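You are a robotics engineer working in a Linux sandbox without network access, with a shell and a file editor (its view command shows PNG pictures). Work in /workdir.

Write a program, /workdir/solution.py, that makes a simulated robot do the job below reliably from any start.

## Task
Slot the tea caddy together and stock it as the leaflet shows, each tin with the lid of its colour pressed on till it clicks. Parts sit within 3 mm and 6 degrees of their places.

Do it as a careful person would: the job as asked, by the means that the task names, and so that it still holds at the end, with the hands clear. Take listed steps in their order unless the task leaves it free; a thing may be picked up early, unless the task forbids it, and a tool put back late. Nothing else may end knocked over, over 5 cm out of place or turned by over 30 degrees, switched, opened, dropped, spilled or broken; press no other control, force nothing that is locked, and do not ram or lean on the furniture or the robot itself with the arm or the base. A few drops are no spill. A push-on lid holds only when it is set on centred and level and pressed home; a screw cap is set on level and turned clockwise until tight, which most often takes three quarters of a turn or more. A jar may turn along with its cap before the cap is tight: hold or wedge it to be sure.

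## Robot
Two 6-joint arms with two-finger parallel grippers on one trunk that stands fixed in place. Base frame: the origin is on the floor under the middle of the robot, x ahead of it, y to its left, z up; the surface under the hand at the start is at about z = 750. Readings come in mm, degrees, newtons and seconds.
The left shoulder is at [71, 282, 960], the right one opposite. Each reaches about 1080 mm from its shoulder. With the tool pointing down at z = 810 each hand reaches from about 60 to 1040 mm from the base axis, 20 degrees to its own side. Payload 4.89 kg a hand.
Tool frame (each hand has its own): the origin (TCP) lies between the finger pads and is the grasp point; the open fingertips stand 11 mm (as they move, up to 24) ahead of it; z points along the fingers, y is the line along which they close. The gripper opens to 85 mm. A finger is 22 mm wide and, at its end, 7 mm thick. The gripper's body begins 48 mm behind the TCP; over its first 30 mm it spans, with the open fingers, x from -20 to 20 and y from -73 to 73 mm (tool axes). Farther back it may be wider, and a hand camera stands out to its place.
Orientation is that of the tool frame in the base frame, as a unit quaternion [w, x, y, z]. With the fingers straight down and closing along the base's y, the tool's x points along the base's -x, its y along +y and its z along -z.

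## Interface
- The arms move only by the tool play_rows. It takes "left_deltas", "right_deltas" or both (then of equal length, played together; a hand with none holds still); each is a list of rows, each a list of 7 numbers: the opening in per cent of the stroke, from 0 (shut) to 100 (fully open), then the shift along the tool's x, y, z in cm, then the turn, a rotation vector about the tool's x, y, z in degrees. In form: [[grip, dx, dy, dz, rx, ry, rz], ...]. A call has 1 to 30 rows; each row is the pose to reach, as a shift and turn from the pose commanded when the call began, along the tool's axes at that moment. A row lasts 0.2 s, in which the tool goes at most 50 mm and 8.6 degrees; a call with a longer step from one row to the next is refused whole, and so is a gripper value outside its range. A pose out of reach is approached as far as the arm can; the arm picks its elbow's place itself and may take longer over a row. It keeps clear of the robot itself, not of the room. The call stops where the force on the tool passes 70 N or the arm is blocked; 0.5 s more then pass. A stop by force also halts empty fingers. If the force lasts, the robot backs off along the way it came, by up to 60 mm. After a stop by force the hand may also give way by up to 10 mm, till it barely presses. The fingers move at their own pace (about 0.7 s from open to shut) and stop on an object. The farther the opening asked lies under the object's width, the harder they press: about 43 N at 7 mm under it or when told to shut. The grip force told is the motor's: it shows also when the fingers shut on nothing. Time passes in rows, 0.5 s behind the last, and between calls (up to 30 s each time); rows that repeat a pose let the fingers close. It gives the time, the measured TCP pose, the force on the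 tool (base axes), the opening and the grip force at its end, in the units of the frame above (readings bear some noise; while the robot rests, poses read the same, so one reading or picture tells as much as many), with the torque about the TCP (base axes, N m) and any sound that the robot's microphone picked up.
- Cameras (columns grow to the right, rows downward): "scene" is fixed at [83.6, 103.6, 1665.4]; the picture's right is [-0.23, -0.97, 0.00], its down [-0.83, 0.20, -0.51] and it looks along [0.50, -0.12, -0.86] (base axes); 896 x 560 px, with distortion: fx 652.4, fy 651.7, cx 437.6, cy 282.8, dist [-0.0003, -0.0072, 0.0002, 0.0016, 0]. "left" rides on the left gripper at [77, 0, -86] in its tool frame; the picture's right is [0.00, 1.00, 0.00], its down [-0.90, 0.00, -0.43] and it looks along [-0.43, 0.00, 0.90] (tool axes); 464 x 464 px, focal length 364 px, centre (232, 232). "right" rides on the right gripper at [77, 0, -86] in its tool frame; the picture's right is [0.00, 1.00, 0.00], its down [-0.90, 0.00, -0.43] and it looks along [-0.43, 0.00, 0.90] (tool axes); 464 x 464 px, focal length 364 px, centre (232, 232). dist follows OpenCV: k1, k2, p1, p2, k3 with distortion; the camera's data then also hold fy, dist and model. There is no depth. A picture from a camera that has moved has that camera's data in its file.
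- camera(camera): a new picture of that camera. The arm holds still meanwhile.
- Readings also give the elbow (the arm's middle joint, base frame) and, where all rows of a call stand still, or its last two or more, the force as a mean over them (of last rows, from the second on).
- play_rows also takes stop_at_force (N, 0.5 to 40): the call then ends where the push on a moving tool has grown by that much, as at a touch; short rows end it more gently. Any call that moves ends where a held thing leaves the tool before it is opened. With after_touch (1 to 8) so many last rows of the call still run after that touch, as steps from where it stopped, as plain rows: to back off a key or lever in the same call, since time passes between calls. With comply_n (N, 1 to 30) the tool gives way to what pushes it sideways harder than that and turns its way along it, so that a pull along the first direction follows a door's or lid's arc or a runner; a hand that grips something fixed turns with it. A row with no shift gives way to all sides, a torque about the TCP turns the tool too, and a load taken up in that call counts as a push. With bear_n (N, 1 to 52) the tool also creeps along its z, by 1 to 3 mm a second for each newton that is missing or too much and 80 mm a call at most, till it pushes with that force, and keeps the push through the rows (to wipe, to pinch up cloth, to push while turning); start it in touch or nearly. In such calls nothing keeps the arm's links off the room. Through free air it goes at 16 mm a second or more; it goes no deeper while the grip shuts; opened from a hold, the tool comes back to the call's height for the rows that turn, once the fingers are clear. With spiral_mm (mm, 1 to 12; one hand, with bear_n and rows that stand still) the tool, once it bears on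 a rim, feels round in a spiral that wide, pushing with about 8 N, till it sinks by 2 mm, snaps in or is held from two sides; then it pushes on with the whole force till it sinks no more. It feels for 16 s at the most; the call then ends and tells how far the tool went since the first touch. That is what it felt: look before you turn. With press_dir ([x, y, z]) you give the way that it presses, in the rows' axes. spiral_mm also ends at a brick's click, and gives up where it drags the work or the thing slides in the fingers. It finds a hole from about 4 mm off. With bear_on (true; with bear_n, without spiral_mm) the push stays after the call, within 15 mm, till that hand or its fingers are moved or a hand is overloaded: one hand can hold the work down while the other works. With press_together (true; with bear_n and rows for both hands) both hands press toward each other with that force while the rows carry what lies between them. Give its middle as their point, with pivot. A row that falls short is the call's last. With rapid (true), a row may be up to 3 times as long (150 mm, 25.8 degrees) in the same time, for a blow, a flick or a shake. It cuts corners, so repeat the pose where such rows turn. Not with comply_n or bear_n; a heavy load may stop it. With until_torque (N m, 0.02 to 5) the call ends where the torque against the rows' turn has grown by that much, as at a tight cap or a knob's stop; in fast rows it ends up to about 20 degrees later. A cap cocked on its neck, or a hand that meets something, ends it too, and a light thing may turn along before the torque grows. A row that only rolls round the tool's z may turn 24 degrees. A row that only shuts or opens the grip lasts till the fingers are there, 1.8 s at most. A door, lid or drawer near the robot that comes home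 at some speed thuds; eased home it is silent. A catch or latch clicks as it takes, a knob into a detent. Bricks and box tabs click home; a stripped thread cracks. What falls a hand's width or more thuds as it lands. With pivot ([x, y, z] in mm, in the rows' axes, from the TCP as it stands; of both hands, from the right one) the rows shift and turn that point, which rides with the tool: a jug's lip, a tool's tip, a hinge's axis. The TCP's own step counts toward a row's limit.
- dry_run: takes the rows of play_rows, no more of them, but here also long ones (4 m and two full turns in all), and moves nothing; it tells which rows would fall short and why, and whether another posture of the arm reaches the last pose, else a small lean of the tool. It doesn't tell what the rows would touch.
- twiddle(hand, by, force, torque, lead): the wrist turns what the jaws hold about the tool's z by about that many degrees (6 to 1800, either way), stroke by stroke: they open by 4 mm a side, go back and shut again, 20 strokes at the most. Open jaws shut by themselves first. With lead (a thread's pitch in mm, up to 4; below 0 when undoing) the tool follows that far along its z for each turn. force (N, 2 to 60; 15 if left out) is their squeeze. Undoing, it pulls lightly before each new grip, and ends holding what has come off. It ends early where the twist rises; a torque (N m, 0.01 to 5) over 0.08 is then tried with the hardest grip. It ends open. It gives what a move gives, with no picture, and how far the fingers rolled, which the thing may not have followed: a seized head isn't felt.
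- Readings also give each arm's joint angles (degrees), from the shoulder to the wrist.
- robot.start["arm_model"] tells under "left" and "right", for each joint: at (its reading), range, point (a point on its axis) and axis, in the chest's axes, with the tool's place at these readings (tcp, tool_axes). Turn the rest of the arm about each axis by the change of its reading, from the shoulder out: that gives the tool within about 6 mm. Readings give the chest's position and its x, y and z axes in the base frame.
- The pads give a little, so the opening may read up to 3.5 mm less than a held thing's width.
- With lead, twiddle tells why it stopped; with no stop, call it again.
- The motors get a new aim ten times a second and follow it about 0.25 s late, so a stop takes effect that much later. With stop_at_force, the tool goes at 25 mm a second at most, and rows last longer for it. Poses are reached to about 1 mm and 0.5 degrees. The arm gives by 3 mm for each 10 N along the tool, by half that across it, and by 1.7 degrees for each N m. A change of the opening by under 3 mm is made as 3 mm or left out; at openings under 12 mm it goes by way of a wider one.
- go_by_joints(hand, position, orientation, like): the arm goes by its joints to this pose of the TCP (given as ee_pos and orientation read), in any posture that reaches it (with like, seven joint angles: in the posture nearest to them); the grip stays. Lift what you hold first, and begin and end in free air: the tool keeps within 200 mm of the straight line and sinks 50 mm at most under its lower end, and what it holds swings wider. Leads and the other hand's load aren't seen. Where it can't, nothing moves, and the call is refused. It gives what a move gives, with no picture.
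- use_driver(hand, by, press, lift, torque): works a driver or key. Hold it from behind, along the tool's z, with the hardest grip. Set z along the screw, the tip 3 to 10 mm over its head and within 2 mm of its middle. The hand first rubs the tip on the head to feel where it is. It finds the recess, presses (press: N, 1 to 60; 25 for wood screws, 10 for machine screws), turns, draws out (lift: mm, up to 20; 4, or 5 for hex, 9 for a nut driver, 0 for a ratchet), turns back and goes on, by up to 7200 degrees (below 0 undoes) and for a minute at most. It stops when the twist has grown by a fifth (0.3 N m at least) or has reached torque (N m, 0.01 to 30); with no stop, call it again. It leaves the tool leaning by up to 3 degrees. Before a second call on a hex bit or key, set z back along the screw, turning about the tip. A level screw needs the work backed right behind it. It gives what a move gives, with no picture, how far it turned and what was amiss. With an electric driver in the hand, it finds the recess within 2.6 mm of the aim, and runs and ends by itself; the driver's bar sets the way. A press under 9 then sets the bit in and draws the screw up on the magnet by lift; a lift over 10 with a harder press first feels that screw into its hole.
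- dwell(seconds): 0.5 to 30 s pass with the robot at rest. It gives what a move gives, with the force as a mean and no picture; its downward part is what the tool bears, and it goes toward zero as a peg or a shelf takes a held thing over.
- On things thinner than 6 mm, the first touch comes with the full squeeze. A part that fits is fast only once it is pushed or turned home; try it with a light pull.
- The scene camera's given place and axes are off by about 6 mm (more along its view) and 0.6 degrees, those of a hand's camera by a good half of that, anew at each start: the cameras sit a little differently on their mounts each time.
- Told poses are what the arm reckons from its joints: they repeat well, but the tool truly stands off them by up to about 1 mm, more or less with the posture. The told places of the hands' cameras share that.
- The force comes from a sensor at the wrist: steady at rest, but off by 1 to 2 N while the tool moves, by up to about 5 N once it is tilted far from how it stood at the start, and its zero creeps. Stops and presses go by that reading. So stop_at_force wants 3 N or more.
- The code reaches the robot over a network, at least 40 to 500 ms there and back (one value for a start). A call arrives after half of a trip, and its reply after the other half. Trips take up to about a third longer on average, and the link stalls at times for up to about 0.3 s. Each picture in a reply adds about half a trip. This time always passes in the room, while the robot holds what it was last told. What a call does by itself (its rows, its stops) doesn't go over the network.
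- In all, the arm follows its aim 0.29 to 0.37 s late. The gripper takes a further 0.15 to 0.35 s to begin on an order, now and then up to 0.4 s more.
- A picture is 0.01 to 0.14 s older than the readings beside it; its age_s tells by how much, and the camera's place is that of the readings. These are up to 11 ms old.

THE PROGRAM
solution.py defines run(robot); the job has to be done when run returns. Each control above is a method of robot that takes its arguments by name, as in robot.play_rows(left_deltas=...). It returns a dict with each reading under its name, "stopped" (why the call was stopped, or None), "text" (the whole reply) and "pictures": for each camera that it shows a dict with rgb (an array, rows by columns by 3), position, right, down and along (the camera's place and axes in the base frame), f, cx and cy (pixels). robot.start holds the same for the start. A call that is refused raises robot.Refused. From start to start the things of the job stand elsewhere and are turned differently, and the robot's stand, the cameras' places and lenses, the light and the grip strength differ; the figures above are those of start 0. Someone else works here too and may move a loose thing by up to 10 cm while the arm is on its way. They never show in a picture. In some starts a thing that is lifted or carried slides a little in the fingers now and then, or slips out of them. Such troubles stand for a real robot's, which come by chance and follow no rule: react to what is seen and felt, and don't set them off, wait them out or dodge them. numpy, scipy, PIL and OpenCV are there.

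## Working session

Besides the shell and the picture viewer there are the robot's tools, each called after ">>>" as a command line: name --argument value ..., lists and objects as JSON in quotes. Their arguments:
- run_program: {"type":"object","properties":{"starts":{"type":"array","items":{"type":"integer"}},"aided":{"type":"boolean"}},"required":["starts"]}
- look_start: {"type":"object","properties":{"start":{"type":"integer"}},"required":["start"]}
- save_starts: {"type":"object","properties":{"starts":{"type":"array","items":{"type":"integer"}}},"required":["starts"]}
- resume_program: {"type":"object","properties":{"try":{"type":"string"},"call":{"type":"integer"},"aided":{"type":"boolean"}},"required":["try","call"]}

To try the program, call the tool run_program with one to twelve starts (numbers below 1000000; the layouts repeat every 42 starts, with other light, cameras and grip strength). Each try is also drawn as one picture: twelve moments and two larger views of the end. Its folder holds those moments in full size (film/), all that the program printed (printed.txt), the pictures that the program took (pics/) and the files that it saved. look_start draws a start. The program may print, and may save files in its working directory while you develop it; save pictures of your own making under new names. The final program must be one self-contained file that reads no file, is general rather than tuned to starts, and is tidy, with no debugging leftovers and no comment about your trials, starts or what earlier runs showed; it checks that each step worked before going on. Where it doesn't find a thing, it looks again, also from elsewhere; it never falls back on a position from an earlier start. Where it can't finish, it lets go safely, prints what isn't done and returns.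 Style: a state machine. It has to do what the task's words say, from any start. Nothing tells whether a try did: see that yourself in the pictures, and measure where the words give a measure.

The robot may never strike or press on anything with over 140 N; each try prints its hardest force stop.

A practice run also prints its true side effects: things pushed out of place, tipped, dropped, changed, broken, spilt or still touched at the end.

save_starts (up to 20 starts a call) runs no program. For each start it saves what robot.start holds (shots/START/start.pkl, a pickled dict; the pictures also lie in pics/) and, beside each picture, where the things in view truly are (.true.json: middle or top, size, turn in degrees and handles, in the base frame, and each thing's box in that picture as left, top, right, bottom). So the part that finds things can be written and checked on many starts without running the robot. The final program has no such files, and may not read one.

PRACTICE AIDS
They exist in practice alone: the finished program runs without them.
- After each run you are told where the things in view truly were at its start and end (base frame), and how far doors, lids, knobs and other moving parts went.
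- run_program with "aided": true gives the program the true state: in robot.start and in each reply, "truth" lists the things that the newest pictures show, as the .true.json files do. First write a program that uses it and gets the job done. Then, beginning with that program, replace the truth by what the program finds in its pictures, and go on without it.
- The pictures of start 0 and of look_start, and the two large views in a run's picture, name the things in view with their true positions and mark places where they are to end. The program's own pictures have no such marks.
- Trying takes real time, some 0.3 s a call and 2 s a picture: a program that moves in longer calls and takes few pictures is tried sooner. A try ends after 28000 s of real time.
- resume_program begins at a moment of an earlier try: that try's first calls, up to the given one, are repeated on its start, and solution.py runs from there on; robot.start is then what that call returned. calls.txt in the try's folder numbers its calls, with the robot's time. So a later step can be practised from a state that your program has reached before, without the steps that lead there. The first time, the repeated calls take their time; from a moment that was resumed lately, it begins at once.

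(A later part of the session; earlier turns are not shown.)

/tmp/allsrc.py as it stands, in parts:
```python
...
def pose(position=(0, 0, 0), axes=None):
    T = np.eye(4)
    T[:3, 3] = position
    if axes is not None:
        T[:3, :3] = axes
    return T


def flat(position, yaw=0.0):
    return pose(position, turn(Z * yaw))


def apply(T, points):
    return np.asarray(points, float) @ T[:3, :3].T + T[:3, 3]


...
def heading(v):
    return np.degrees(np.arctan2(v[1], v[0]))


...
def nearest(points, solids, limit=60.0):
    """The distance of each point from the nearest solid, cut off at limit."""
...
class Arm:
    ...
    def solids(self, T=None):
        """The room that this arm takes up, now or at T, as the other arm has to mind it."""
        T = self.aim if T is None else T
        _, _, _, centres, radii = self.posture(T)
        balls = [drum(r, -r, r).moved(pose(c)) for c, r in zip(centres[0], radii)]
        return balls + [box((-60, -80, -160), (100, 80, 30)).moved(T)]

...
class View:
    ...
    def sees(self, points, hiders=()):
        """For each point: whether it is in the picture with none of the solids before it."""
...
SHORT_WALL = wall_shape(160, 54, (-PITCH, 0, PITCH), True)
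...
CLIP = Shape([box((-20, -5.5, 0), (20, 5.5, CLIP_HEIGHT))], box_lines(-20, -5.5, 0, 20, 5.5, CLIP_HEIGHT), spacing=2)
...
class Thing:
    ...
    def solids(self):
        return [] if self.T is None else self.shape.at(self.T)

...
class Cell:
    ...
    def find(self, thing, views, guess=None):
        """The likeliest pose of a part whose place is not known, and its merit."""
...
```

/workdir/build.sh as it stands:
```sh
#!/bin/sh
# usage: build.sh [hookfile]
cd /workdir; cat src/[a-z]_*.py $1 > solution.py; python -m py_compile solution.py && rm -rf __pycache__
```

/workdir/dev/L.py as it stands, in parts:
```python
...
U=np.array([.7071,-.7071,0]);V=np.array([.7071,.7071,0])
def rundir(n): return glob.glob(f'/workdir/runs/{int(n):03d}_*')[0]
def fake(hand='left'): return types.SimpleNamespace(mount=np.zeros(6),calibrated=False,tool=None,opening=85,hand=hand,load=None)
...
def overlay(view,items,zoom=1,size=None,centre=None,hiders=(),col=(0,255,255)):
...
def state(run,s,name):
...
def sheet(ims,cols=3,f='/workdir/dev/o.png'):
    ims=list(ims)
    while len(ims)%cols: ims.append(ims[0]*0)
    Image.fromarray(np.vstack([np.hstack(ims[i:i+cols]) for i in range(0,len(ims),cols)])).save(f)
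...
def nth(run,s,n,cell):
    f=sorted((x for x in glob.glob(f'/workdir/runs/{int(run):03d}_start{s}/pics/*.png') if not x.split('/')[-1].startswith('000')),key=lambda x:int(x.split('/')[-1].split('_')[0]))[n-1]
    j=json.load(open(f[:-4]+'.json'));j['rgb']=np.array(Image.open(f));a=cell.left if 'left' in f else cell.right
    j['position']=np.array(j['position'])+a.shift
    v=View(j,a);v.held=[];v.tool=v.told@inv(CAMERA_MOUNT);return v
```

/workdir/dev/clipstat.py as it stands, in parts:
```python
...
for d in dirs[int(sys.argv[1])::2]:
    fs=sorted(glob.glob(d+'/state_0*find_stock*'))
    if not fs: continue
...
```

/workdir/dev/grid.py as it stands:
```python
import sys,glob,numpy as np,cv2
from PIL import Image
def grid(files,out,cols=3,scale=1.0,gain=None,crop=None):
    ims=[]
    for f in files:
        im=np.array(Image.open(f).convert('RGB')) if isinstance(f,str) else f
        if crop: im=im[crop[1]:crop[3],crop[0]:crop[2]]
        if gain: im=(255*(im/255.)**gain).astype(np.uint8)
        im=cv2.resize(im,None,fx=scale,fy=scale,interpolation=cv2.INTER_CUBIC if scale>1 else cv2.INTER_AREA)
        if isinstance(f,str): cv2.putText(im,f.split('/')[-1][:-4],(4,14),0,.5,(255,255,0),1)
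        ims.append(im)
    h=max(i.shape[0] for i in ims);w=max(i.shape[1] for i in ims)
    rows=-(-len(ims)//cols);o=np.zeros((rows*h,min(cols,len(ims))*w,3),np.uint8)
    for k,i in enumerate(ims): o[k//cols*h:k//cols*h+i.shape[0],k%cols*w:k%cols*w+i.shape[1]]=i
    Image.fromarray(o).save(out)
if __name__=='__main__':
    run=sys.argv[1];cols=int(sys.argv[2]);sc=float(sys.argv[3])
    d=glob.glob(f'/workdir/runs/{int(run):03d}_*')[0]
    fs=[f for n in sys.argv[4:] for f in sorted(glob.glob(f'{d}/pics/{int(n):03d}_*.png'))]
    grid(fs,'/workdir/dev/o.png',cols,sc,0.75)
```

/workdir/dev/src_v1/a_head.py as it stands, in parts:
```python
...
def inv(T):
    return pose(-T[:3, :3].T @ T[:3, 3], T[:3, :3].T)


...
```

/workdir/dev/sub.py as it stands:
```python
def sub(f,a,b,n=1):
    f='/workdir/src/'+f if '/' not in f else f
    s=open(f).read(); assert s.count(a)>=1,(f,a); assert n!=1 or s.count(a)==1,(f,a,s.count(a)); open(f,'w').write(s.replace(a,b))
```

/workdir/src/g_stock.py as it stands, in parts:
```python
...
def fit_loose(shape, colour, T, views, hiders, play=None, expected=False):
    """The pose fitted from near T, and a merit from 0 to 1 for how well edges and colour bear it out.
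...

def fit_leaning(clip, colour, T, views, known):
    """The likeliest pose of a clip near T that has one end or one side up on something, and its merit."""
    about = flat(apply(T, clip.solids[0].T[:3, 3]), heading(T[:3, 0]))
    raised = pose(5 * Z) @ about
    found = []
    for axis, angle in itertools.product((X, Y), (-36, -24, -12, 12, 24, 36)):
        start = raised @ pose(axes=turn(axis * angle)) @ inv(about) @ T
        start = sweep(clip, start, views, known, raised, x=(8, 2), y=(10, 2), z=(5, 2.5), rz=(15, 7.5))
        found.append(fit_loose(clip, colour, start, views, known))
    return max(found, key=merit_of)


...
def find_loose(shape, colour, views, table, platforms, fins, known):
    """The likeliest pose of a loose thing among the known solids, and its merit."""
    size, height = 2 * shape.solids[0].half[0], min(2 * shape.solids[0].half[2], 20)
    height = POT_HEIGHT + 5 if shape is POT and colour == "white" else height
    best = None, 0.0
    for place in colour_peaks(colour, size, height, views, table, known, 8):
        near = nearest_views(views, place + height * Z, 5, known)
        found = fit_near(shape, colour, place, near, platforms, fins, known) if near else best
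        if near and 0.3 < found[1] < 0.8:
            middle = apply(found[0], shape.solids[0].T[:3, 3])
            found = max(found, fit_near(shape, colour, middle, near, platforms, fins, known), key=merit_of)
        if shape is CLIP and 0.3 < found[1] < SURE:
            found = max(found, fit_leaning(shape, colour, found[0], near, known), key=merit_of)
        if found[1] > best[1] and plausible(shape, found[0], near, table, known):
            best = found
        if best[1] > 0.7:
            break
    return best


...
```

View /workdir/dev/o.png

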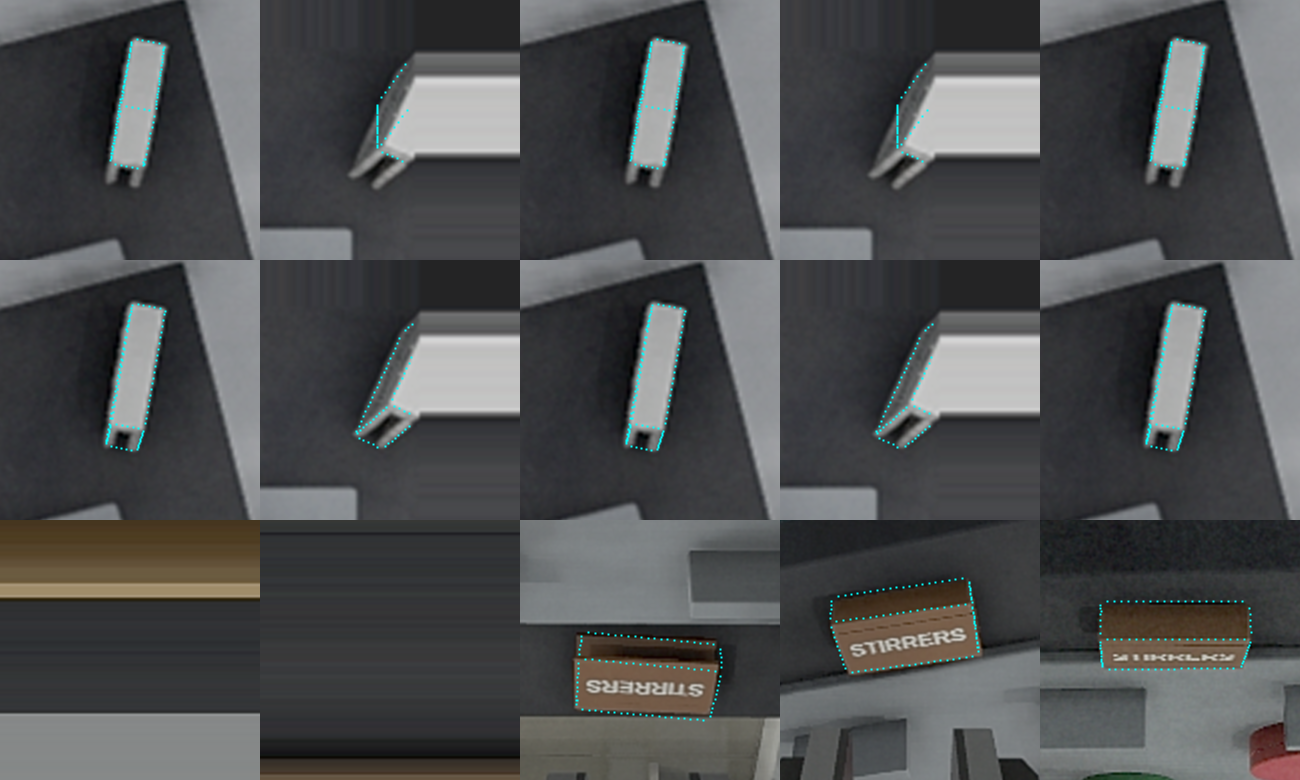

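```bash
cd /workdir/dev; cat > t.py <<'E'
from sub import sub
sub('g_stock.py','''def fit_leaning(clip, colour, T, views, known):
    """The likeliest pose of a clip near T that has one end or one side up on something, and its merit."""
    about = flat(apply(T, clip.solids[0].T[:3, 3]), heading(T[:3, 0]))
    raised = pose(5 * Z) @ about
    found = []
''','''def fit_leaning(clip, colour, T, views, known, props):
    """The likeliest pose of a clip near T that has one end or one side up on one of the props, and its merit."""
    def propped(found):
        skin = apply(found[0], clip.skin)
        return nearest(skin[skin[:, 2] > skin[:, 2].min() + 3], props).min() < 3

    about = flat(apply(T, clip.solids[0].T[:3, 3]), heading(T[:3, 0]))
    raised, found = pose(5 * Z) @ about, []
''')
sub('g_stock.py','''        found.append(fit_loose(clip, colour, start, views, known))
    return max(found, key=merit_of)
''','''        found.append(fit_loose(clip, colour, start, views, known))
    return max(filter(propped, found), key=merit_of, default=(T, 0.0))
''')
sub('g_stock.py','fit_leaning(shape, colour, found[0], near, known), key','fit_leaning(shape, colour, found[0], near, known, known + fins + platforms), key')
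E
python t.py; cat > t2.py <<'E'
from L import *
Tt=state(43,223,'579_sight').thing.middle
for n in ('406','429','464','497','522','557'):
    j=state(43,223,n+'_find_stock');c=j.cell;t=j.thing;t0=time.time();T,m=c.find(t,j.views);t.T=T;print(n,round(m,2),t.middle-Tt,T[2,:3],round(time.time()-t0,1))
for d in sorted(glob.glob('/workdir/runs/044_start*'))+['/workdir/runs/'+x for x in ('041_start193','036_start146','037_start146','038_start174','041_start194','043_start224','036_start142')]:
    j=state(0,0,sorted(glob.glob(d+'/state_0*find_stock*'))[0]);c=j.cell;line=d[-12:]
    for p in c.parts:
        if p.T is None:
            T,m=c.find(p,j.views);p.T=T
            if p.shape is CLIP: line+=f' | {m:.2f} {T[2,:3]}'
    print(line)
E
python t2.py
```

```text
406 0.83 [0.17 0.43 0.21] [-0.37  0.93 -0.  ] 2.5
429 0.87 [0.23 0.59 0.41] [-0.38  0.93 -0.  ] 4.7
464 0.83 [0.3  0.57 0.32] [-0.38  0.92 -0.  ] 6.6
497 0.82 [-0.04  0.55  0.29] [-0.37  0.93  0.01] 3.1
522 0.91 [0.16 0.58 0.46] [-0.39  0.92  0.  ] 4.9
557 0.85 [0.24 0.56 0.33] [-0.39  0.92 -0.  ] 6.0
044_start227 | 0.87 [-0.  0.  1.] | 0.88 [ 0. -0.  1.] | 0.86 [-0. -0.  1.]
044_start228 | 0.87 [-0. -0.  1.] | 0.80 [-0. -0.  1.] | 0.85 [ 0. -0.  1.]
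044_start229 | 0.95 [-0.  1.  0.] | 0.86 [0. 0. 1.] | 0.84 [-0.01 -0.01  1.  ]
044_start230 | 0.65 [0. 0. 1.] | 0.78 [-0.  0.  1.] | 0.92 [0. 0. 1.]
044_start231 | 0.91 [-0. -0.  1.] | 0.90 [-0. -0.  1.] | 0.84 [-0. -0.  1.]
044_start232 | 0.85 [-0.  0.  1.] | 0.95 [ 0. -0.  1.] | 0.83 [ 0. -0.  1.]
044_start233 | 0.84 [ 0. -0.  1.] | 0.84 [0. 1. 0.] | 0.89 [0. 0. 1.]
044_start234 | 0.88 [ 0. -0.  1.] | 0.83 [-0.18 -0.05  0.98] | 0.82 [ 0. -0.  1.]
044_start235 | 0.71 [0. 0. 1.] | 0.83 [-0.  0.  1.] | 0.86 [0.18 0.2  0.96]
044_start236 | 0.71 [-0.07 -0.08  1.  ] | 0.85 [0.04 0.99 0.09] | 0.75 [ 0.24 -0.1   0.96]
044_start237 | 0.80 [0. 0. 1.] | 0.78 [-0.  0.  1.] | 0.89 [0. 1. 0.]
044_start238 | 0.82 [0.16 0.04 0.99] | 0.81 [-0.01  1.   -0.01] | 0.76 [0. 0. 1.]
041_start193 | 0.80 [0. 0. 1.] | 0.73 [-0.  0.  1.] | 0.90 [0.18 0.2  0.96]
036_start146 | 0.61 [ 0. -0.  1.] | 0.74 [-0. -0.  1.] | 0.89 [0.02 0.02 1.  ]
037_start146 | 0.77 [ 0. -0.  1.] | 0.75 [-0. -0.  1.] | 0.91 [0.01 0.01 1.  ]
038_start174 | 0.64 [-0.  0.  1.] | 0.81 [-0. -0.  1.] | 0.81 [ 0. -0.  1.]
041_start194 | 0.63 [-0.07 -0.11  0.99] | 0.84 [0.1  0.99 0.14] | 0.78 [ 0.24 -0.04  0.97]
043_start224 | 0.67 [ 0.04  1.   -0.04] | 0.78 [ 0. -0.  1.] | 0.79 [-0. -0.  1.]
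036_start142 | 0.77 [-0.  0.  1.] | 0.84 [-0.  1.  0.] | 0.82 [-0.  0.  1.]
```

```bash
cd /workdir; ./build.sh "dev/hook.py dev/hook_slip.py"; python -c "import ast;ast.parse(open('solution.py').read())"
```

```text
(no output)
```

>>> run_program --starts '[239,240,241,252,253,254,255,256,257,258,259,260]'

```text
start 239: the program ran to its end; ended at 1773 s after 718 calls; force stops 0; side effects: none; picture: runs/045_start239/film.png
truly, at the start (base frame, mm): caddy base middle [510.0, -8.0, 760.0], turned -41.0 degrees; short wall middle [683.0, 164.0, 785.0], turned 43.0 degrees; short wall middle [706.0, 138.0, 785.0], turned 43.0 degrees; short wall middle [729.0, 113.0, 785.0], turned 43.0 degrees; short wall middle [752.0, 88.0, 785.0], turned 43.0 degrees; long wall middle [660.0, 189.0, 780.0], turned 43.0 degrees; long wall middle [637.0, 214.0, 780.0], turned 43.0 degrees; tall wall middle [614.0, 239.0, 810.0], turned 43.0 degrees; green tea tin middle [745.0, -169.0, 793.0], turned -45.0 degrees; red tea tin middle [770.0, -408.0, 787.0], turned 82.0 degrees; yellow tea tin middle [924.0, 4.0, 787.0], turned 94.0 degrees; white pot middle [815.0, 34.0, 794.0], turned -175.0 degrees; white name clip middle [690.0, -375.0, 760.0], turned 131.0 degrees; brown pot middle [965.0, -94.0, 794.0], turned 77.0 degrees; brown name clip middle [581.0, -214.0, 770.0], turned -45.0 degrees; blue pot middle [842.0, -181.0, 800.0], turned -8.0 degrees
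truly, at the end (base frame, mm): caddy base middle [510.0, -8.0, 760.0], turned -42.0 degrees; short wall middle [587.0, -76.0, 787.0], turned 48.0 degrees; short wall middle [536.0, -30.0, 787.0], turned 48.0 degrees; short wall middle [485.0, 15.0, 787.0], turned 48.0 degrees; short wall middle [434.0, 60.0, 787.0], turned 48.0 degrees; long wall middle [465.0, -59.0, 792.0], turned -42.0 degrees; long wall middle [510.0, -8.0, 792.0], turned -42.0 degrees; tall wall middle [556.0, 43.0, 823.0], turned -42.0 degrees; green tea tin middle [484.0, 63.0, 807.0], turned -130.0 degrees; red tea tin middle [532.0, 17.0, 807.0], turned -177.0 degrees; yellow tea tin middle [585.0, -28.0, 807.0], turned 173.0 degrees; white pot middle [438.0, 11.0, 814.0], turned 173.0 degrees; white name clip middle [414.0, -14.0, 807.0], turned 138.0 degrees; brown pot middle [488.0, -33.0, 814.0], turned -175.0 degrees; brown name clip middle [465.0, -60.0, 807.0], turned -41.0 degrees; blue pot middle [539.0, -79.0, 814.0], turned 115.0 degrees
The caddy is put together and stocked.
718 calls survey@159 survey@227 survey@384 survey@402 survey@428 replan@483 recover@507 survey@513 replan@539

start 240: the program ran to its end; ended at 1385 s after 502 calls; force stops 0; side effects: none; picture: runs/045_start240/film.png
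truly, at the start (base frame, mm): caddy base middle [445.0, 92.0, 760.0], turned -49.0 degrees; short wall middle [637.0, 258.0, 785.0], turned 40.0 degrees; short wall middle [659.0, 232.0, 785.0], turned 40.0 degrees; short wall middle [681.0, 206.0, 785.0], turned 40.0 degrees; short wall middle [703.0, 180.0, 785.0], turned 40.0 degrees; long wall middle [614.0, 284.0, 780.0], turned 40.0 degrees; long wall middle [592.0, 310.0, 780.0], turned 40.0 degrees; tall wall middle [570.0, 336.0, 810.0], turned 40.0 degrees; green tea tin middle [725.0, -67.0, 793.0], turned -45.0 degrees; red tea tin middle [929.0, 66.0, 787.0], turned -130.0 degrees; yellow tea tin middle [536.0, -148.0, 790.0], turned -55.0 degrees; white pot middle [585.0, -55.0, 800.0], turned 125.0 degrees; white name clip middle [754.0, -143.0, 766.0], turned -116.0 degrees; brown pot middle [836.0, 167.0, 794.0], turned 60.0 degrees; brown name clip middle [602.0, -214.0, 760.0], turned -97.0 degrees; blue pot middle [760.0, 85.0, 798.0], turned -148.0 degrees
truly, at the end (base frame, mm): caddy base middle [446.0, 93.0, 760.0], turned -49.0 degrees; short wall middle [513.0, 15.0, 787.0], turned 41.0 degrees; short wall middle [469.0, 67.0, 787.0], turned 41.0 degrees; short wall middle [424.0, 119.0, 787.0], turned 41.0 degrees; long wall middle [395.0, 48.0, 792.0], turned -49.0 degrees; long wall middle [447.0, 93.0, 792.0], turned -49.0 degrees; tall wall middle [498.0, 137.0, 822.0], turned -49.0 degrees; green tea tin middle [725.0, -67.0, 793.0], turned -45.0 degrees; red tea tin middle [929.0, 66.0, 787.0], turned -130.0 degrees; white pot middle [585.0, -55.0, 800.0], turned 125.0 degrees; white name clip middle [737.0, 272.0, 770.0], turned 124.0 degrees; brown pot middle [836.0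, 167.0, 794.0], turned 60.0 degrees; blue pot middle [760.0, 85.0, 798.0], turned -148.0 degrees; blue name clip middle [704.0, -283.0, 765.0], turned -76.0 degrees; green tin lid middle [873.0, -142.0, 757.0], turned -147.0 degrees; red tin lid middle [774.0, -13.0, 763.0], turned -53.0 degrees
Not done: white name clip, brown name clip, blue name clip, green tin, red tin, yellow tin, green lid, red lid, yellow lid, white pot, brown pot, blue pot (the white name clip is not to be found).
502 calls survey@101 survey@232 recover@284 survey@285 survey@300 survey@317 survey@345 survey@363 survey@391 survey@409 survey@445 survey@469

start 241: the program ran to its end; ended at 1162 s after 559 calls; force stops 0; side effects: none; picture: runs/045_start241/film.png
truly, at the start (base frame, mm): caddy base middle [439.0, 135.0, 760.0], turned -41.0 degrees; short wall middle [608.0, 296.0, 785.0], turned 40.0 degrees; short wall middle [629.0, 269.0, 785.0], turned 40.0 degrees; short wall middle [651.0, 243.0, 785.0], turned 40.0 degrees; short wall middle [673.0, 217.0, 785.0], turned 40.0 degrees; long wall middle [586.0, 322.0, 780.0], turned 40.0 degrees; long wall middle [564.0, 348.0, 780.0], turned 40.0 degrees; tall wall middle [542.0, 374.0, 810.0], turned 40.0 degrees; green tea tin middle [689.0, -32.0, 793.0], turned -45.0 degrees; red tea tin middle [888.0, 136.0, 787.0], turned 63.0 degrees; yellow tea tin middle [762.0, 195.0, 787.0], turned -46.0 degrees; white pot middle [750.0, -100.0, 800.0], turned 143.0 degrees; white name clip middle [693.0, -233.0, 764.0], turned -65.0 degrees; brown pot middle [682.0, 84.0, 800.0], turned -79.0 degrees; brown name clip middle [649.0, -256.0, 760.0], turned -47.0 degrees; blue pot middle [803.0, -47.0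, 800.0], turned -158.0 degrees
truly, at the end (base frame, mm): caddy base middle [439.0, 135.0, 760.0], turned -41.0 degrees; short wall middle [465.0, 113.0, 787.0], turned 49.0 degrees; short wall middle [517.0, 69.0, 787.0], turned -131.0 degrees; short wall middle [414.0, 158.0, 787.0], turned 49.0 degrees; short wall middle [363.0, 203.0, 787.0], turned 49.0 degrees; long wall middle [395.0, 84.0, 792.0], turned -41.0 degrees; long wall middle [440.0, 136.0, 792.0], turned -41.0 degrees; tall wall middle [484.0, 187.0, 822.0], turned -41.0 degrees; green tea tin middle [411.0, 207.0, 807.0], turned -41.0 degrees; red tea tin middle [463.0, 161.0, 807.0], turned 66.0 degrees; yellow tea tin middle [515.0, 116.0, 807.0], turned -42.0 degrees; white pot middle [366.0, 154.0, 814.0], turned 132.0 degrees; white name clip middle [345.0, 129.0, 807.0], turned -41.0 degrees; brown pot middle [417.0, 110.0, 814.0], turned -45.0 degrees; brown name clip middle [396.0, 84.0, 807.0], turned -41.0 degrees; blue pot middle [468.0, 64.0, 814.0], turned -109.0 degrees
The caddy is put together and stocked.
559 calls survey@103 survey@218 survey@258

start 252: the program ran to its end; ended at 1289 s after 585 calls; force stops 0; side effects: none; picture: runs/045_start252/film.png
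truly, at the start (base frame, mm): caddy base middle [447.0, 103.0, 760.0], turned -50.0 degrees; short wall middle [643.0, 262.0, 785.0], turned 45.0 degrees; short wall middle [668.0, 238.0, 785.0], turned 45.0 degrees; short wall middle [692.0, 214.0, 785.0], turned 45.0 degrees; short wall middle [716.0, 189.0, 785.0], turned 45.0 degrees; long wall middle [619.0, 286.0, 780.0], turned 45.0 degrees; long wall middle [595.0, 310.0, 780.0], turned 45.0 degrees; tall wall middle [571.0, 334.0, 810.0], turned 45.0 degrees; green tea tin middle [714.0, -70.0, 793.0], turned -44.0 degrees; red tea tin middle [828.0, -173.0, 790.0], turned -58.0 degrees; yellow tea tin middle [653.0, -11.0, 793.0], turned -44.0 degrees; white pot middle [901.0, 123.0, 794.0], turned 40.0 degrees; white name clip middle [572.0, -199.0, 755.0], turned -84.0 degrees; brown pot middle [725.0, -303.0, 794.0], turned -48.0 degrees; brown name clip middle [870.0, -28.0, 764.0], turned 27.0 degrees; blue pot middle [649.0, -141.0, 800.0], turned 117.0 degrees
truly, at the end (base frame, mm): caddy base middle [447.0, 104.0, 760.0], turned -51.0 degrees; short wall middle [469.0, 77.0, 787.0], turned 40.0 degrees; short wall middle [426.0, 130.0, 787.0], turned 40.0 degrees; short wall middle [382.0, 182.0, 787.0], turned 40.0 degrees; short wall middle [512.0, 25.0, 787.0], turned 40.0 degrees; long wall middle [395.0, 60.0, 792.0], turned 130.0 degrees; long wall middle [447.0, 104.0, 792.0], turned 129.0 degrees; tall wall middle [500.0, 147.0, 822.0], turned 129.0 degrees; green tea tin middle [431.0, 177.0, 807.0], turned -48.0 degrees; red tea tin middle [475.0, 124.0, 807.0], turned 40.0 degrees; yellow tea tin middle [517.0, 72.0, 807.0], turned -79.0 degrees; white pot middle [378.0,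 134.0, 814.0], turned 35.0 degrees; white name clip middle [352.0, 112.0, 807.0], turned -50.0 degrees; brown pot middle [422.0, 81.0, 814.0], turned 67.0 degrees; brown name clip middle [394.0, 61.0, 807.0], turned -50.0 degrees; blue pot middle [465.0, 28.0, 814.0], turned 60.0 degrees
The caddy is put together and stocked.
585 calls survey@65 recover@144 survey@145 survey@547

start 253: the program ran to its end; ended at 443 s after 170 calls; force stops 0; side effects: none; picture: runs/045_start253/film.png
truly, at the start (base frame, mm): caddy base middle [518.0, 65.0, 760.0], turned -44.0 degrees; short wall middle [677.0, 228.0, 785.0], turned 48.0 degrees; short wall middle [702.0, 205.0, 785.0], turned 48.0 degrees; short wall middle [728.0, 183.0, 785.0], turned 48.0 degrees; short wall middle [753.0, 160.0, 785.0], turned 48.0 degrees; long wall middle [652.0, 251.0, 780.0], turned 48.0 degrees; long wall middle [627.0, 274.0, 780.0], turned 48.0 degrees; tall wall middle [601.0, 296.0, 810.0], turned 48.0 degrees; green tea tin middle [760.0, -103.0, 793.0], turned -45.0 degrees; red tea tin middle [678.0, -25.0, 793.0], turned 115.0 degrees; yellow tea tin middle [843.0, -38.0, 793.0], turned -132.0 degrees; white pot middle [869.0, 69.0, 794.0], turned -163.0 degrees; white name clip middle [796.0, 3.0, 766.0], turned 22.0 degrees; brown pot middle [983.0, 18.0, 794.0], turned 120.0 degrees; brown name clip middle [771.0, -270.0, 766.0], turned 114.0 degrees; blue pot middle [915.0, -197.0, 794.0], turned 19.0 degrees
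truly, at the end (base frame, mm): caddy base middle [518.0, 65.0, 760.0], turned -44.0 degrees; short wall middle [445.0, 135.0, 787.0], turned 46.0 degrees; short wall middle [709.0, 209.0, 774.0], turned 48.0 degrees; short wall middle [726.0, 184.0, 785.0], turned 48.0 degrees; short wall middle [742.0, 173.0, 789.0], turned 48.0 degrees; long wall middle [652.0, 251.0, 780.0], turned 48.0 degrees; long wall middle [627.0, 274.0, 780.0], turned 48.0 degrees; tall wall middle [601.0, 296.0, 810.0], turned 48.0 degrees; green tea tin middle [760.0, -103.0, 793.0], turned -45.0 degrees; red tea tin middle [678.0, -25.0, 793.0], turned 115.0 degrees; white pot middle [869.0, 69.0, 794.0], turned -163.0 degrees; white name clip middle [796.0, 3.0, 766.0], turned 22.0 degrees; brown pot middle [983.0, 18.0, 794.0], turned 120.0 degrees; green tin lid middle [714.0, -182.0, 763.0], turned 7.0 degrees
Not done: short wall, short wall, short wall, long wall, long wall, tall wall, white name clip, brown name clip, blue name clip, green tin, red tin, yellow tin, green lid, red lid, yellow lid, white pot, brown pot, blue pot (the short wall cannot be got at).
170 calls survey@66 survey@75 survey@103 recover@133 recover@136 recover@139 recover@142 recover@145 recover@148 recover@151 recover@154 recover@157 recover@160 recover@163

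start 254: the program ran to its end; ended at 1202 s after 580 calls; force stops 0; side effects: none; picture: runs/045_start254/film.png
truly, at the start (base frame, mm): caddy base middle [448.0, 216.0, 760.0], turned -45.0 degrees; short wall middle [608.0, 368.0, 785.0], turned 45.0 degrees; short wall middle [632.0, 344.0, 785.0], turned 45.0 degrees; short wall middle [656.0, 320.0, 785.0], turned 45.0 degrees; short wall middle [680.0, 296.0, 785.0], turned 45.0 degrees; long wall middle [584.0, 392.0, 780.0], turned 45.0 degrees; long wall middle [560.0, 416.0, 780.0], turned 45.0 degrees; tall wall middle [536.0, 440.0, 810.0], turned 45.0 degrees; green tea tin middle [689.0, 39.0, 793.0], turned -45.0 degrees; red tea tin middle [797.0, 25.0, 793.0], turned 161.0 degrees; yellow tea tin middle [900.0, 226.0, 787.0], turned 110.0 degrees; white pot middle [707.0, -191.0, 794.0], turned 109.0 degrees; white name clip middle [556.0, -35.0, 766.0], turned 158.0 degrees; brown pot middle [721.0, 128.0, 800.0], turned 120.0 degrees; brown name clip middle [572.0, -116.0, 760.0], turned 140.0 degrees; blue pot middle [694.0, -64.0, 800.0], turned 48.0 degrees
truly, at the end (base frame, mm): caddy base middle [448.0, 215.0, 760.0], turned -45.0 degrees; short wall middle [521.0, 143.0, 787.0], turned 45.0 degrees; short wall middle [473.0, 191.0, 787.0], turned 45.0 degrees; short wall middle [425.0, 239.0, 787.0], turned 45.0 degrees; short wall middle [376.0, 287.0, 787.0], turned 45.0 degrees; long wall middle [401.0, 166.0, 792.0], turned -45.0 degrees; long wall middle [449.0, 215.0, 792.0], turned -45.0 degrees; tall wall middle [497.0, 263.0, 822.0], turned 135.0 degrees; green tea tin middle [424.0, 287.0, 807.0], turned -53.0 degrees; red tea tin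 middle [472.0, 240.0, 807.0], turned 162.0 degrees; yellow tea tin middle [522.0, 192.0, 807.0], turned 107.0 degrees; white pot middle [376.0, 239.0, 814.0], turned -139.0 degrees; white name clip middle [352.0, 214.0, 807.0], turned 135.0 degrees; brown pot middle [425.0, 191.0, 814.0], turned 45.0 degrees; brown name clip middle [400.0, 166.0, 807.0], turned 136.0 degrees; blue pot middle [473.0, 143.0, 814.0], turned 48.0 degrees
The caddy is put together and stocked.
580 calls survey@202 replan@270 survey@326 survey@411 survey@465

start 255: the program ran to its end; ended at 1468 s after 660 calls; force stops 0; side effects: none; picture: runs/045_start255/film.png
truly, at the start (base frame, mm): caddy base middle [480.0, 70.0, 760.0], turned -37.0 degrees; short wall middle [679.0, 226.0, 785.0], turned 45.0 degrees; short wall middle [703.0, 202.0, 785.0], turned 45.0 degrees; short wall middle [727.0, 178.0, 785.0], turned 45.0 degrees; short wall middle [751.0, 154.0, 785.0], turned 45.0 degrees; long wall middle [655.0, 250.0, 780.0], turned 45.0 degrees; long wall middle [631.0, 274.0, 780.0], turned 45.0 degrees; tall wall middle [607.0, 298.0, 810.0], turned 45.0 degrees; green tea tin middle [752.0, -93.0, 793.0], turned -47.0 degrees; red tea tin middle [803.0, -292.0, 787.0], turned 27.0 degrees; yellow tea tin middle [912.0, -192.0, 787.0], turned -140.0 degrees; white pot middle [617.0, -72.0, 800.0], turned -133.0 degrees; white name clip middle [638.0, -250.0, 758.0], turned -10.0 degrees; brown pot middle [816.0, 92.0, 794.0], turned -70.0 degrees; brown name clip middle [715.0, -26.0, 766.0], turned -33.0 degrees; blue pot middle [776.0, -17.0, 800.0], turned 44.0 degrees
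truly, at the end (base frame, mm): caddy base middle [480.0, 69.0, 760.0], turned -37.0 degrees; short wall middle [507.0, 48.0, 787.0], turned 53.0 degrees; short wall middle [453.0, 89.0, 787.0], turned 53.0 degrees; short wall middle [561.0, 7.0, 787.0], turned -127.0 degrees; short wall middle [399.0, 131.0, 787.0], turned 53.0 degrees; long wall middle [439.0, 15.0, 792.0], turned 143.0 degrees; long wall middle [480.0, 69.0, 792.0], turned 143.0 degrees; tall wall middle [521.0, 123.0, 822.0], turned -37.0 degrees; green tea tin middle [447.0, 137.0, 807.0], turned -54.0 degrees; red tea tin middle [501.0, 95.0, 807.0], turned 155.0 degrees; yellow tea tin middle [556.0, 56.0, 807.0], turned -178.0 degrees; white pot middle [405.0, 83.0, 814.0], turned -157.0 degrees; white name clip middle [385.0, 55.0, 807.0], turned 143.0 degrees; brown pot middle [459.0, 41.0, 814.0], turned -53.0 degrees; brown name clip middle [439.0, 14.0, 807.0], turned -37.0 degrees; blue pot middle [514.0, 0.0, 814.0], turned 36.0 degrees
The caddy is put together and stocked.
660 calls recover@59 survey@91 survey@139 survey@237 recover@307 survey@310 replan@460

start 256: the program ran to its end; ended at 1129 s after 537 calls; force stops 0; side effects: none; picture: runs/045_start256/film.png
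truly, at the start (base frame, mm): caddy base middle [474.0, 92.0, 760.0], turned -45.0 degrees; short wall middle [643.0, 262.0, 785.0], turned 45.0 degrees; short wall middle [668.0, 238.0, 785.0], turned 45.0 degrees; short wall middle [692.0, 214.0, 785.0], turned 45.0 degrees; short wall middle [716.0, 189.0, 785.0], turned 45.0 degrees; long wall middle [619.0, 286.0, 780.0], turned 45.0 degrees; long wall middle [595.0, 310.0, 780.0], turned 45.0 degrees; tall wall middle [571.0, 334.0, 810.0], turned 45.0 degrees; green tea tin middle [725.0, -67.0, 793.0], turned -45.0 degrees; red tea tin middle [817.0, -9.0, 793.0], turned -33.0 degrees; yellow tea tin middle [660.0, 4.0, 793.0], turned 84.0 degrees; white pot middle [983.0, 40.0, 794.0], turned -34.0 degrees; white name clip middle [623.0, -238.0, 755.0], turned -169.0 degrees; brown pot middle [850.0, 147.0, 794.0], turned 139.0 degrees; brown name clip middle [590.0, 153.0, 760.0], turned -169.0 degrees; blue pot middle [725.0, 53.0, 800.0], turned -45.0 degrees
truly, at the end (base frame, mm): caddy base middle [474.0, 92.0, 760.0], turned -45.0 degrees; short wall middle [546.0, 20.0, 787.0], turned 45.0 degrees; short wall middle [498.0, 68.0, 787.0], turned 45.0 degrees; short wall middle [450.0, 116.0, 787.0], turned 45.0 degrees; short wall middle [401.0, 164.0, 787.0], turned 45.0 degrees; long wall middle [426.0, 44.0, 792.0], turned -45.0 degrees; long wall middle [473.0, 92.0, 792.0], turned -45.0 degrees; tall wall middle [521.0, 140.0, 822.0], turned -45.0 degrees; green tea tin middle [450.0, 164.0, 807.0], turned -45.0 degrees; red tea tin middle [499.0, 117.0, 807.0], turned -50.0 degrees; yellow tea tin middle [547.0, 68.0, 807.0], turned 84.0 degrees; white pot middle [401.0, 115.0, 814.0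], turned 27.0 degrees; white name clip middle [378.0, 91.0, 807.0], turned 135.0 degrees; brown pot middle [450.0, 68.0, 814.0], turned 109.0 degrees; brown name clip middle [425.0, 44.0, 807.0], turned -45.0 degrees; blue pot middle [498.0, 19.0, 814.0], turned -69.0 degrees
The caddy is put together and stocked.
537 calls survey@216 replan@282 recover@506 survey@510

start 257: the program ran to its end; ended at 1494 s after 635 calls; force stops 0; side effects: none; picture: runs/045_start257/film.png
truly, at the start (base frame, mm): caddy base middle [500.0, 87.0, 760.0], turned -42.0 degrees; short wall middle [688.0, 233.0, 785.0], turned 46.0 degrees; short wall middle [712.0, 209.0, 785.0], turned 46.0 degrees; short wall middle [737.0, 185.0, 785.0], turned 46.0 degrees; short wall middle [761.0, 162.0, 785.0], turned 46.0 degrees; long wall middle [664.0, 257.0, 780.0], turned 46.0 degrees; long wall middle [640.0, 280.0, 780.0], turned 46.0 degrees; tall wall middle [615.0, 304.0, 810.0], turned 46.0 degrees; green tea tin middle [760.0, -103.0, 793.0], turned -45.0 degrees; red tea tin middle [873.0, -212.0, 787.0], turned 158.0 degrees; yellow tea tin middle [549.0, -161.0, 790.0], turned 36.0 degrees; white pot middle [774.0, -233.0, 800.0], turned 105.0 degrees; white name clip middle [869.0, 49.0, 760.0], turned -125.0 degrees; brown pot middle [967.0, 24.0, 794.0], turned 61.0 degrees; brown name clip middle [628.0, -230.0, 755.0], turned 143.0 degrees; blue pot middle [871.0, 165.0, 794.0], turned -13.0 degrees
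truly, at the end (base frame, mm): caddy base middle [498.0, 84.0, 760.0], turned -42.0 degrees; short wall middle [574.0, 17.0, 787.0], turned 48.0 degrees; short wall middle [524.0, 62.0, 787.0], turned 48.0 degrees; short wall middle [473.0, 107.0, 787.0], turned 48.0 degrees; short wall middle [422.0, 153.0, 787.0], turned 48.0 degrees; long wall middle [453.0, 34.0, 792.0], turned 138.0 degrees; long wall middle [498.0, 85.0, 792.0], turned -42.0 degrees; tall wall middle [543.0, 136.0, 823.0], turned -42.0 degrees; green tea tin middle [470.0, 155.0, 807.0], turned -41.0 degrees; red tea tin middle [521.0, 109.0, 807.0], turned -64.0 degrees; yellow tea tin middle [572.0, 66.0, 807.0], turned 25.0 degrees; white pot middle [425.0, 105.0, 814.0], turned 54.0 degrees; white name clip middle [401.0, 80.0, 807.0], turned -41.0 degrees; brown pot middle [475.0, 58.0, 814.0], turned 169.0 degrees; brown name clip middle [453.0, 34.0, 807.0], turned -42.0 degrees; blue pot middle [526.0, 14.0, 814.0], turned 6.0 degrees
The caddy is put together and stocked.
635 calls survey@177 survey@216 shove@225 shove@233 shove@239 survey@526 survey@535

start 258: the program ran to its end; ended at 935 s after 435 calls; force stops 0; side effects: none; picture: runs/045_start258/film.png
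truly, at the start (base frame, mm): caddy base middle [562.0, 71.0, 760.0], turned -47.0 degrees; short wall middle [748.0, 226.0, 785.0], turned 47.0 degrees; short wall middle [773.0, 203.0, 785.0], turned 47.0 degrees; short wall middle [798.0, 180.0, 785.0], turned 47.0 degrees; short wall middle [823.0, 157.0, 785.0], turned 47.0 degrees; long wall middle [723.0, 250.0, 780.0], turned 47.0 degrees; long wall middle [698.0, 273.0, 780.0], turned 47.0 degrees; tall wall middle [674.0, 296.0, 810.0], turned 47.0 degrees; green tea tin middle [816.0, -105.0, 793.0], turned -44.0 degrees; red tea tin middle [916.0, 107.0, 787.0], turned -175.0 degrees; yellow tea tin middle [706.0, -107.0, 793.0], turned 171.0 degrees; white pot middle [1028.0, -125.0, 794.0], turned 158.0 degrees; white name clip middle [666.0, -189.0, 766.0], turned 10.0 degrees; brown pot middle [739.0, -32.0, 800.0], turned 46.0 degrees; brown name clip middle [898.0, 33.0, 760.0], turned 110.0 degrees; blue pot middle [1019.0, -19.0, 794.0], turned -113.0 degrees
truly, at the end (base frame, mm): caddy base middle [561.0, 70.0, 760.0], turned -47.0 degrees; short wall middle [632.0, -4.0, 787.0], turned 43.0 degrees; short wall middle [585.0, 46.0, 787.0], turned 43.0 degrees; short wall middle [538.0, 95.0, 787.0], turned 43.0 degrees; short wall middle [492.0, 145.0, 787.0], turned 43.0 degrees; long wall middle [512.0, 24.0, 792.0], turned 133.0 degrees; long wall middle [561.0, 70.0, 792.0], turned 133.0 degrees; tall wall middle [611.0, 117.0, 823.0], turned 133.0 degrees; green tea tin middle [540.0, 143.0, 807.0], turned -15.0 degrees; red tea tin middle [588.0, 94.0, 807.0], turned -132.0 degrees; yellow tea tin middle [634.0, 44.0, 807.0], turned 139.0 degrees; white pot middle [490.0,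 98.0, 814.0], turned 171.0 degrees; white name clip middle [466.0, 72.0, 807.0], turned -47.0 degrees; brown pot middle [537.0, 47.0, 814.0], turned 89.0 degrees; brown name clip middle [512.0, 24.0, 807.0], turned 133.0 degrees; blue pot middle [584.0, -4.0, 814.0], turned -10.0 degrees
The caddy is put together and stocked.
435 calls replan@158 replan@211

start 259: the program ran to its end; ended at 1425 s after 579 calls; force stops 0; side effects: none; picture: runs/045_start259/film.png
truly, at the start (base frame, mm): caddy base middle [494.0, -71.0, 760.0], turned -41.0 degrees; short wall middle [679.0, 85.0, 785.0], turned 45.0 degrees; short wall middle [703.0, 61.0, 785.0], turned 45.0 degrees; short wall middle [727.0, 37.0, 785.0], turned 45.0 degrees; short wall middle [751.0, 13.0, 785.0], turned 45.0 degrees; long wall middle [655.0, 109.0, 780.0], turned 45.0 degrees; long wall middle [631.0, 133.0, 780.0], turned 45.0 degrees; tall wall middle [607.0, 157.0, 810.0], turned 45.0 degrees; green tea tin middle [760.0, -244.0, 793.0], turned -45.0 degrees; red tea tin middle [968.0, -73.0, 787.0], turned 22.0 degrees; yellow tea tin middle [711.0, -98.0, 792.0], turned -140.0 degrees; white pot middle [960.0, -233.0, 794.0], turned 140.0 degrees; white name clip middle [607.0, -353.0, 755.0], turned 121.0 degrees; brown pot middle [845.0, -228.0, 800.0], turned -44.0 degrees; brown name clip middle [774.0, -384.0, 766.0], turned 148.0 degrees; blue pot middle [864.0, -142.0, 794.0], turned 58.0 degrees
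truly, at the end (base frame, mm): caddy base middle [494.0, -71.0, 760.0], turned -41.0 degrees; short wall middle [570.0, -138.0, 787.0], turned 49.0 degrees; short wall middle [519.0, -93.0, 787.0], turned 49.0 degrees; short wall middle [467.0, -49.0, 787.0], turned 49.0 degrees; short wall middle [416.0, -4.0, 787.0], turned 49.0 degrees; long wall middle [449.0, -123.0, 792.0], turned -41.0 degrees; long wall middle [493.0, -71.0, 792.0], turned -41.0 degrees; tall wall middle [537.0, -19.0, 822.0], turned -41.0 degrees; green tea tin middle [464.0, 0.0, 807.0], turned -132.0 degrees; red tea tin middle [515.0, -46.0, 807.0], turned 131.0 degrees; yellow tea tin middle [567.0, -88.0, 807.0], turned 105.0 degrees; white pot middle [419.0, -52.0, 814.0], turned -155.0 degrees; white name clip middle [397.0, -78.0, 807.0], turned -41.0 degrees; brown pot middle [470.0, -96.0, 814.0], turned -85.0 degrees; brown name clip middle [449.0, -123.0, 807.0], turned 139.0 degrees; blue pot middle [523.0, -140.0, 814.0], turned 17.0 degrees
The caddy is put together and stocked.
579 calls survey@377

start 260: the program ran to its end; ended at 1140 s after 548 calls; force stops 0; side effects: caddy tin2 on the floor; picture: runs/045_start260/film.png
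truly, at the start (base frame, mm): caddy base middle [452.0, 100.0, 760.0], turned -45.0 degrees; short wall middle [649.0, 265.0, 785.0], turned 41.0 degrees; short wall middle [671.0, 239.0, 785.0], turned 41.0 degrees; short wall middle [694.0, 213.0, 785.0], turned 41.0 degrees; short wall middle [716.0, 188.0, 785.0], turned 41.0 degrees; long wall middle [627.0, 290.0, 780.0], turned 41.0 degrees; long wall middle [604.0, 316.0, 780.0], turned 41.0 degrees; tall wall middle [582.0, 342.0, 810.0], turned 41.0 degrees; green tea tin middle [725.0, -67.0, 793.0], turned -45.0 degrees; red tea tin middle [757.0, -240.0, 791.0], turned -37.0 degrees; yellow tea tin middle [522.0, -137.0, 790.0], turned -36.0 degrees; white pot middle [839.0, -177.0, 797.0], turned -92.0 degrees; white name clip middle [922.0, -24.0, 760.0], turned -153.0 degrees; brown pot middle [980.0, 51.0, 794.0], turned -141.0 degrees; brown name clip middle [906.0, 170.0, 760.0], turned 37.0 degrees; blue pot middle [828.0, 180.0, 794.0], turned 27.0 degrees
truly, at the end (base frame, mm): caddy base middle [454.0, 102.0, 760.0], turned -45.0 degrees; short wall middle [526.0, 30.0, 787.0], turned 45.0 degrees; short wall middle [478.0, 78.0, 787.0], turned 45.0 degrees; short wall middle [430.0, 126.0, 787.0], turned 45.0 degrees; short wall middle [382.0, 173.0, 787.0], turned 45.0 degrees; long wall middle [407.0, 53.0, 792.0], turned -45.0 degrees; long wall middle [454.0, 101.0, 792.0], turned -45.0 degrees; tall wall middle [502.0, 150.0, 822.0], turned -45.0 degrees; green tea tin middle [430.0, 174.0, 807.0], turned -45.0 degrees; red tea tin middle [478.0, 124.0, 807.0], turned 98.0 degrees; yellow tea tin middle [294.0, -354.0, 26.0], turned -53.0 degrees; white pot middle [839.0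, -177.0, 797.0], turned -92.0 degrees; white name clip middle [358.0, 101.0, 807.0], turned -45.0 degrees; brown pot middle [980.0, 51.0, 794.0], turned -141.0 degrees; brown name clip middle [407.0, 53.0, 807.0], turned -44.0 degrees; blue pot middle [828.0, 180.0, 794.0], turned 27.0 degrees
Not done: yellow tin, green lid, red lid, yellow lid, white pot, brown pot, blue pot (the yellow tin is not to be found).
548 calls survey@178 survey@289 survey@361 survey@368 survey@385 survey@413 survey@429 survey@457 survey@473 survey@501 survey@517
```

```bash
cd /workdir; grep -n -A22 "recover white name clip" runs/045_start240/log.txt | cut -c1-130 | head -40; echo; sed -n 22,75p runs/045_start253/log.txt | cut -c1-130; echo; grep -n -B8 -A8 "DROP.*yellow tin" runs/045_start260/log.txt | cut -c1-130
```

```text
160:recover white name clip call 284 pic 80 t 608 the white name clip slipped out of the fingers
161-survey white name clip call 285 pic 80 t 609 the white name clip is not to be found
162-   find white name clip 3 0.55 ([260.5, 471.1, 0.0], 0)
163-   find white name clip 4 0.47 ([260.1, 471.6, 0.0], 0)
164-   find white name clip 5 0.34 ([260.1, 471.8, 0.0], 0)
165-   find white name clip 6 0.32 ([267.1, 469.4, 5.5], 90)
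166-survey white name clip call 300 pic 86 t 668 the white name clip is not to be found
167-   find white name clip 14 0.2 ([267.2, 469.3, 5.5], 90)
168-survey white name clip call 317 pic 94 t 718 the white name clip is not to be found
169-   find white name clip 25 0.2 ([267.2, 469.3, 5.5], 90)
170-survey white name clip call 345 pic 105 t 806 the white name clip is not to be found
171-   find white name clip 8 0.27 ([260.2, 472.3, 0.0], 0)
172-   find white name clip 9 0.21 ([260.0, 472.3, 0.0], 0)
173-survey white name clip call 363 pic 114 t 856 the white name clip is not to be found
174-   find white name clip 20 0.24 ([202.2, 555.1, 0.0], 0)
175-survey white name clip call 391 pic 125 t 939 the white name clip is not to be found
176-   find white name clip 8 0.3 ([260.9, 472.2, 2.7], 12)
177-   find white name clip 9 0.25 ([202.6, 555.1, 0.0], 0)
178-survey white name clip call 409 pic 134 t 989 the white name clip is not to be found
179-   find white name clip 20 0.25 ([202.8, 555.6, 0.0], 0)
180-   find white name clip 21 0.28 ([205.6, 555.1, -0.5], 14)
181-   find white name clip 22 0.27 ([204.9, 554.8, -1.2], 14)
182-   find white name clip 23 0.26 ([205.1, 554.8, -1.7], 12)

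   fit_level 1 0.98 [0.1, 0.0]
   fit short wall 2 0.94 [0.2, 0.2]
DROP in lift short wall [-1.5, 2.8, -12.4, -3.7, 1.0, 0.0]
sight short wall call 64 pic 26 t 142 
   fit short wall 1 0.19 [4.4, 0.2]
survey short wall call 66 pic 27 t 146 the short wall is not to be found
   find short wall 3 0.77 ([302.8, 155.3, 10.2], 9)
sight short wall call 73 pic 30 t 159 
   follow base True [0.9, 0.0]
   fit short wall 1 0.23 [2.1, 0.9]
survey short wall call 75 pic 31 t 179 the short wall is not to be found
   find short wall 3 0.88 ([301.3, 397.3, 16.4], 45)
sight short wall call 81 pic 34 t 190 
   fit short wall 1 0.81 [3.1, 3.0]
   fit short wall 2 0.86 [3.1, 3.2]
sight short wall call 85 pic 36 t 213 
   fit short wall 1 0.93 [0.3, 0.1]
   plan left final 4.6 lean 0 open 16.0
   fit_level 1 0.97 [0.3, 0.0]
   fit short wall 2 0.95 [0.3, 0.2]
DROP in lift short wall [-2.9, -1.1, -18.2, 1.0, 1.0, 0.0]
   feel 25 False -0.0 [-0.1, 0.0, -0.5]
sight short wall call 98 pic 38 t 247 
   fit short wall 1 0.45 [10.5, 1.2]
   fit short wall 2 0.34 [8.1, 0.2]
survey short wall call 103 pic 40 t 260 the short wall is not to be found
   find short wall 3 0.8 ([205.8, 397.0, 24.5], 90)
sight short wall call 110 pic 43 t 274 
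   fit short wall 1 0.89 [0.2, 0.2]
sight short wall call 112 pic 44 t 292 
   fit short wall 1 0.87 [0.3, 0.2]
   plan left final 4.6 lean 0 open 16.0
   fit_level 1 0.96 [0.2, 0.0]
   fit short wall 2 0.91 [0.2, 0.2]
   fit_held [-0.3, 0.8, -2.3]
   follow base True [1.1, 0.1]
   feel 6 True 3.3 [-0.4, 0.1, 0.7]
   feel 18 True 3.3 [0.0, 0.0, 0.5]
   fit_level 1 0.91 [0.6, 0.0]
   fit short wall 1 0.92 [0.4, 0.3]
   error [0.0, 0.0, 0.0] True
sight short wall call 131 pic 48 t 337 
   fit short wall 1 0.83 [2.3, 3.1]
recover short wall call 133 pic 49 t 341 the short wall cannot be got at
sight short wall call 134 pic 49 t 347 
   fit short wall 1 0.89 [2.2, 2.7]
recover short wall call 136 pic 50 t 349 the short wall cannot be got at
sight short wall call 137 pic 50 t 356 
   fit short wall 1 0.93 [0.8, 0.8]
recover short wall call 139 pic 51 t 358 the short wall cannot be got at
sight short wall call 140 pic 51 t 364 
   fit short wall 1 0.92 [0.5, 0.3]
recover short wall call 142 pic 52 t 365 the short wall cannot be got at
sight short wall call 143 pic 52 t 372 

195-   fit_level 2 0.91 [1.6, 0.0]
196-   fit red tin 2 0.89 [1.0, 0.2]
197-   error [1.6, -0.0, 0.0] True
198-sight yellow tin call 347 pic 92 t 699 
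199-   fit yellow tin 1 0.86 [0.9, 0.7]
200-   plan left final 6.4 lean 7 open 59.0
201-   fit_level 1 0.7 [0.1, 0.0]
202-   fit yellow tin 2 0.83 [0.9, 0.8]
203:DROP in lift yellow tin [-1.2, 1.7, -12.9, 0.3, -2.3, 0.0]
204-   heard 356 thud, thud
205-   heard 357 thud
206-sight yellow tin call 359 pic 94 t 719 
207-   fit yellow tin 1 0.0 [2.0, 2.0]
208-survey yellow tin call 361 pic 95 t 720 the yellow tin is not to be found
209-   find yellow tin 3 0.0 False
210-survey yellow tin call 368 pic 98 t 734 the yellow tin is not to be found
211-   find yellow tin 11 0.0 False
```

```bash
cd /workdir/dev; cat > t2.py <<'E'
from L import *
ims=[]
j=state(45,240,sorted(glob.glob('/workdir/runs/045_start240/state_29*find_stock*'))[0]);c=j.cell
P=np.array([737.,272,770])
for n in range(80,130):
    v=nth(45,240,n,c)
    if v.sees(P[None])[0] and len(ims)<4: ims.append(overlay(v,[(CLIP,flat(P-10*Z,124))],2,380));print(n)
j=state(45,253,'133_recover');c=j.cell
ws=[(p.shape,p.T) for p in c.parts if p.shape is SHORT_WALL and p.T is not None]
for n in (41,43,45,47):
    try: v=nth(45,253,n,c);ims.append(overlay(v,ws,1,380,centre=j.thing.middle))
    except Exception as e: print(e)
for p in c.parts[:7]: print(p.name,p is j.thing,apply(inv(c.rack.T),p.middle),(inv(c.rack.T)@p.T)[:3,2],(inv(c.rack.T)@p.T)[:3,0])
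sheet(ims,4)
E
python t2.py
```

```text
80
81
82
83
tall wall False [-102.     0.    60.5] [ 0. -0.  1.] [-0.  1. -0.]
long wall False [-68.   0.  30.] [ 0. -0.  1.] [-0.  1. -0.]
long wall False [-34.   0.  30.] [ 0. -0.  1.] [-0.  1. -0.]
short wall False [-111.13 -223.58   37.04] [ 0. -0.  1.] [0.04 1.   0.  ]
short wall False [36.4   7.31 24.5 ] [ 1.  0. -0.] [-0.  1. -0.]
short wall True [64.62 -0.01 33.78] [-0.05 -0.    1.  ] [-0.  1.  0.]
short wall False [85.74  2.07 39.46] [-0.67  0.    0.74] [-0. -1. -0.]
```

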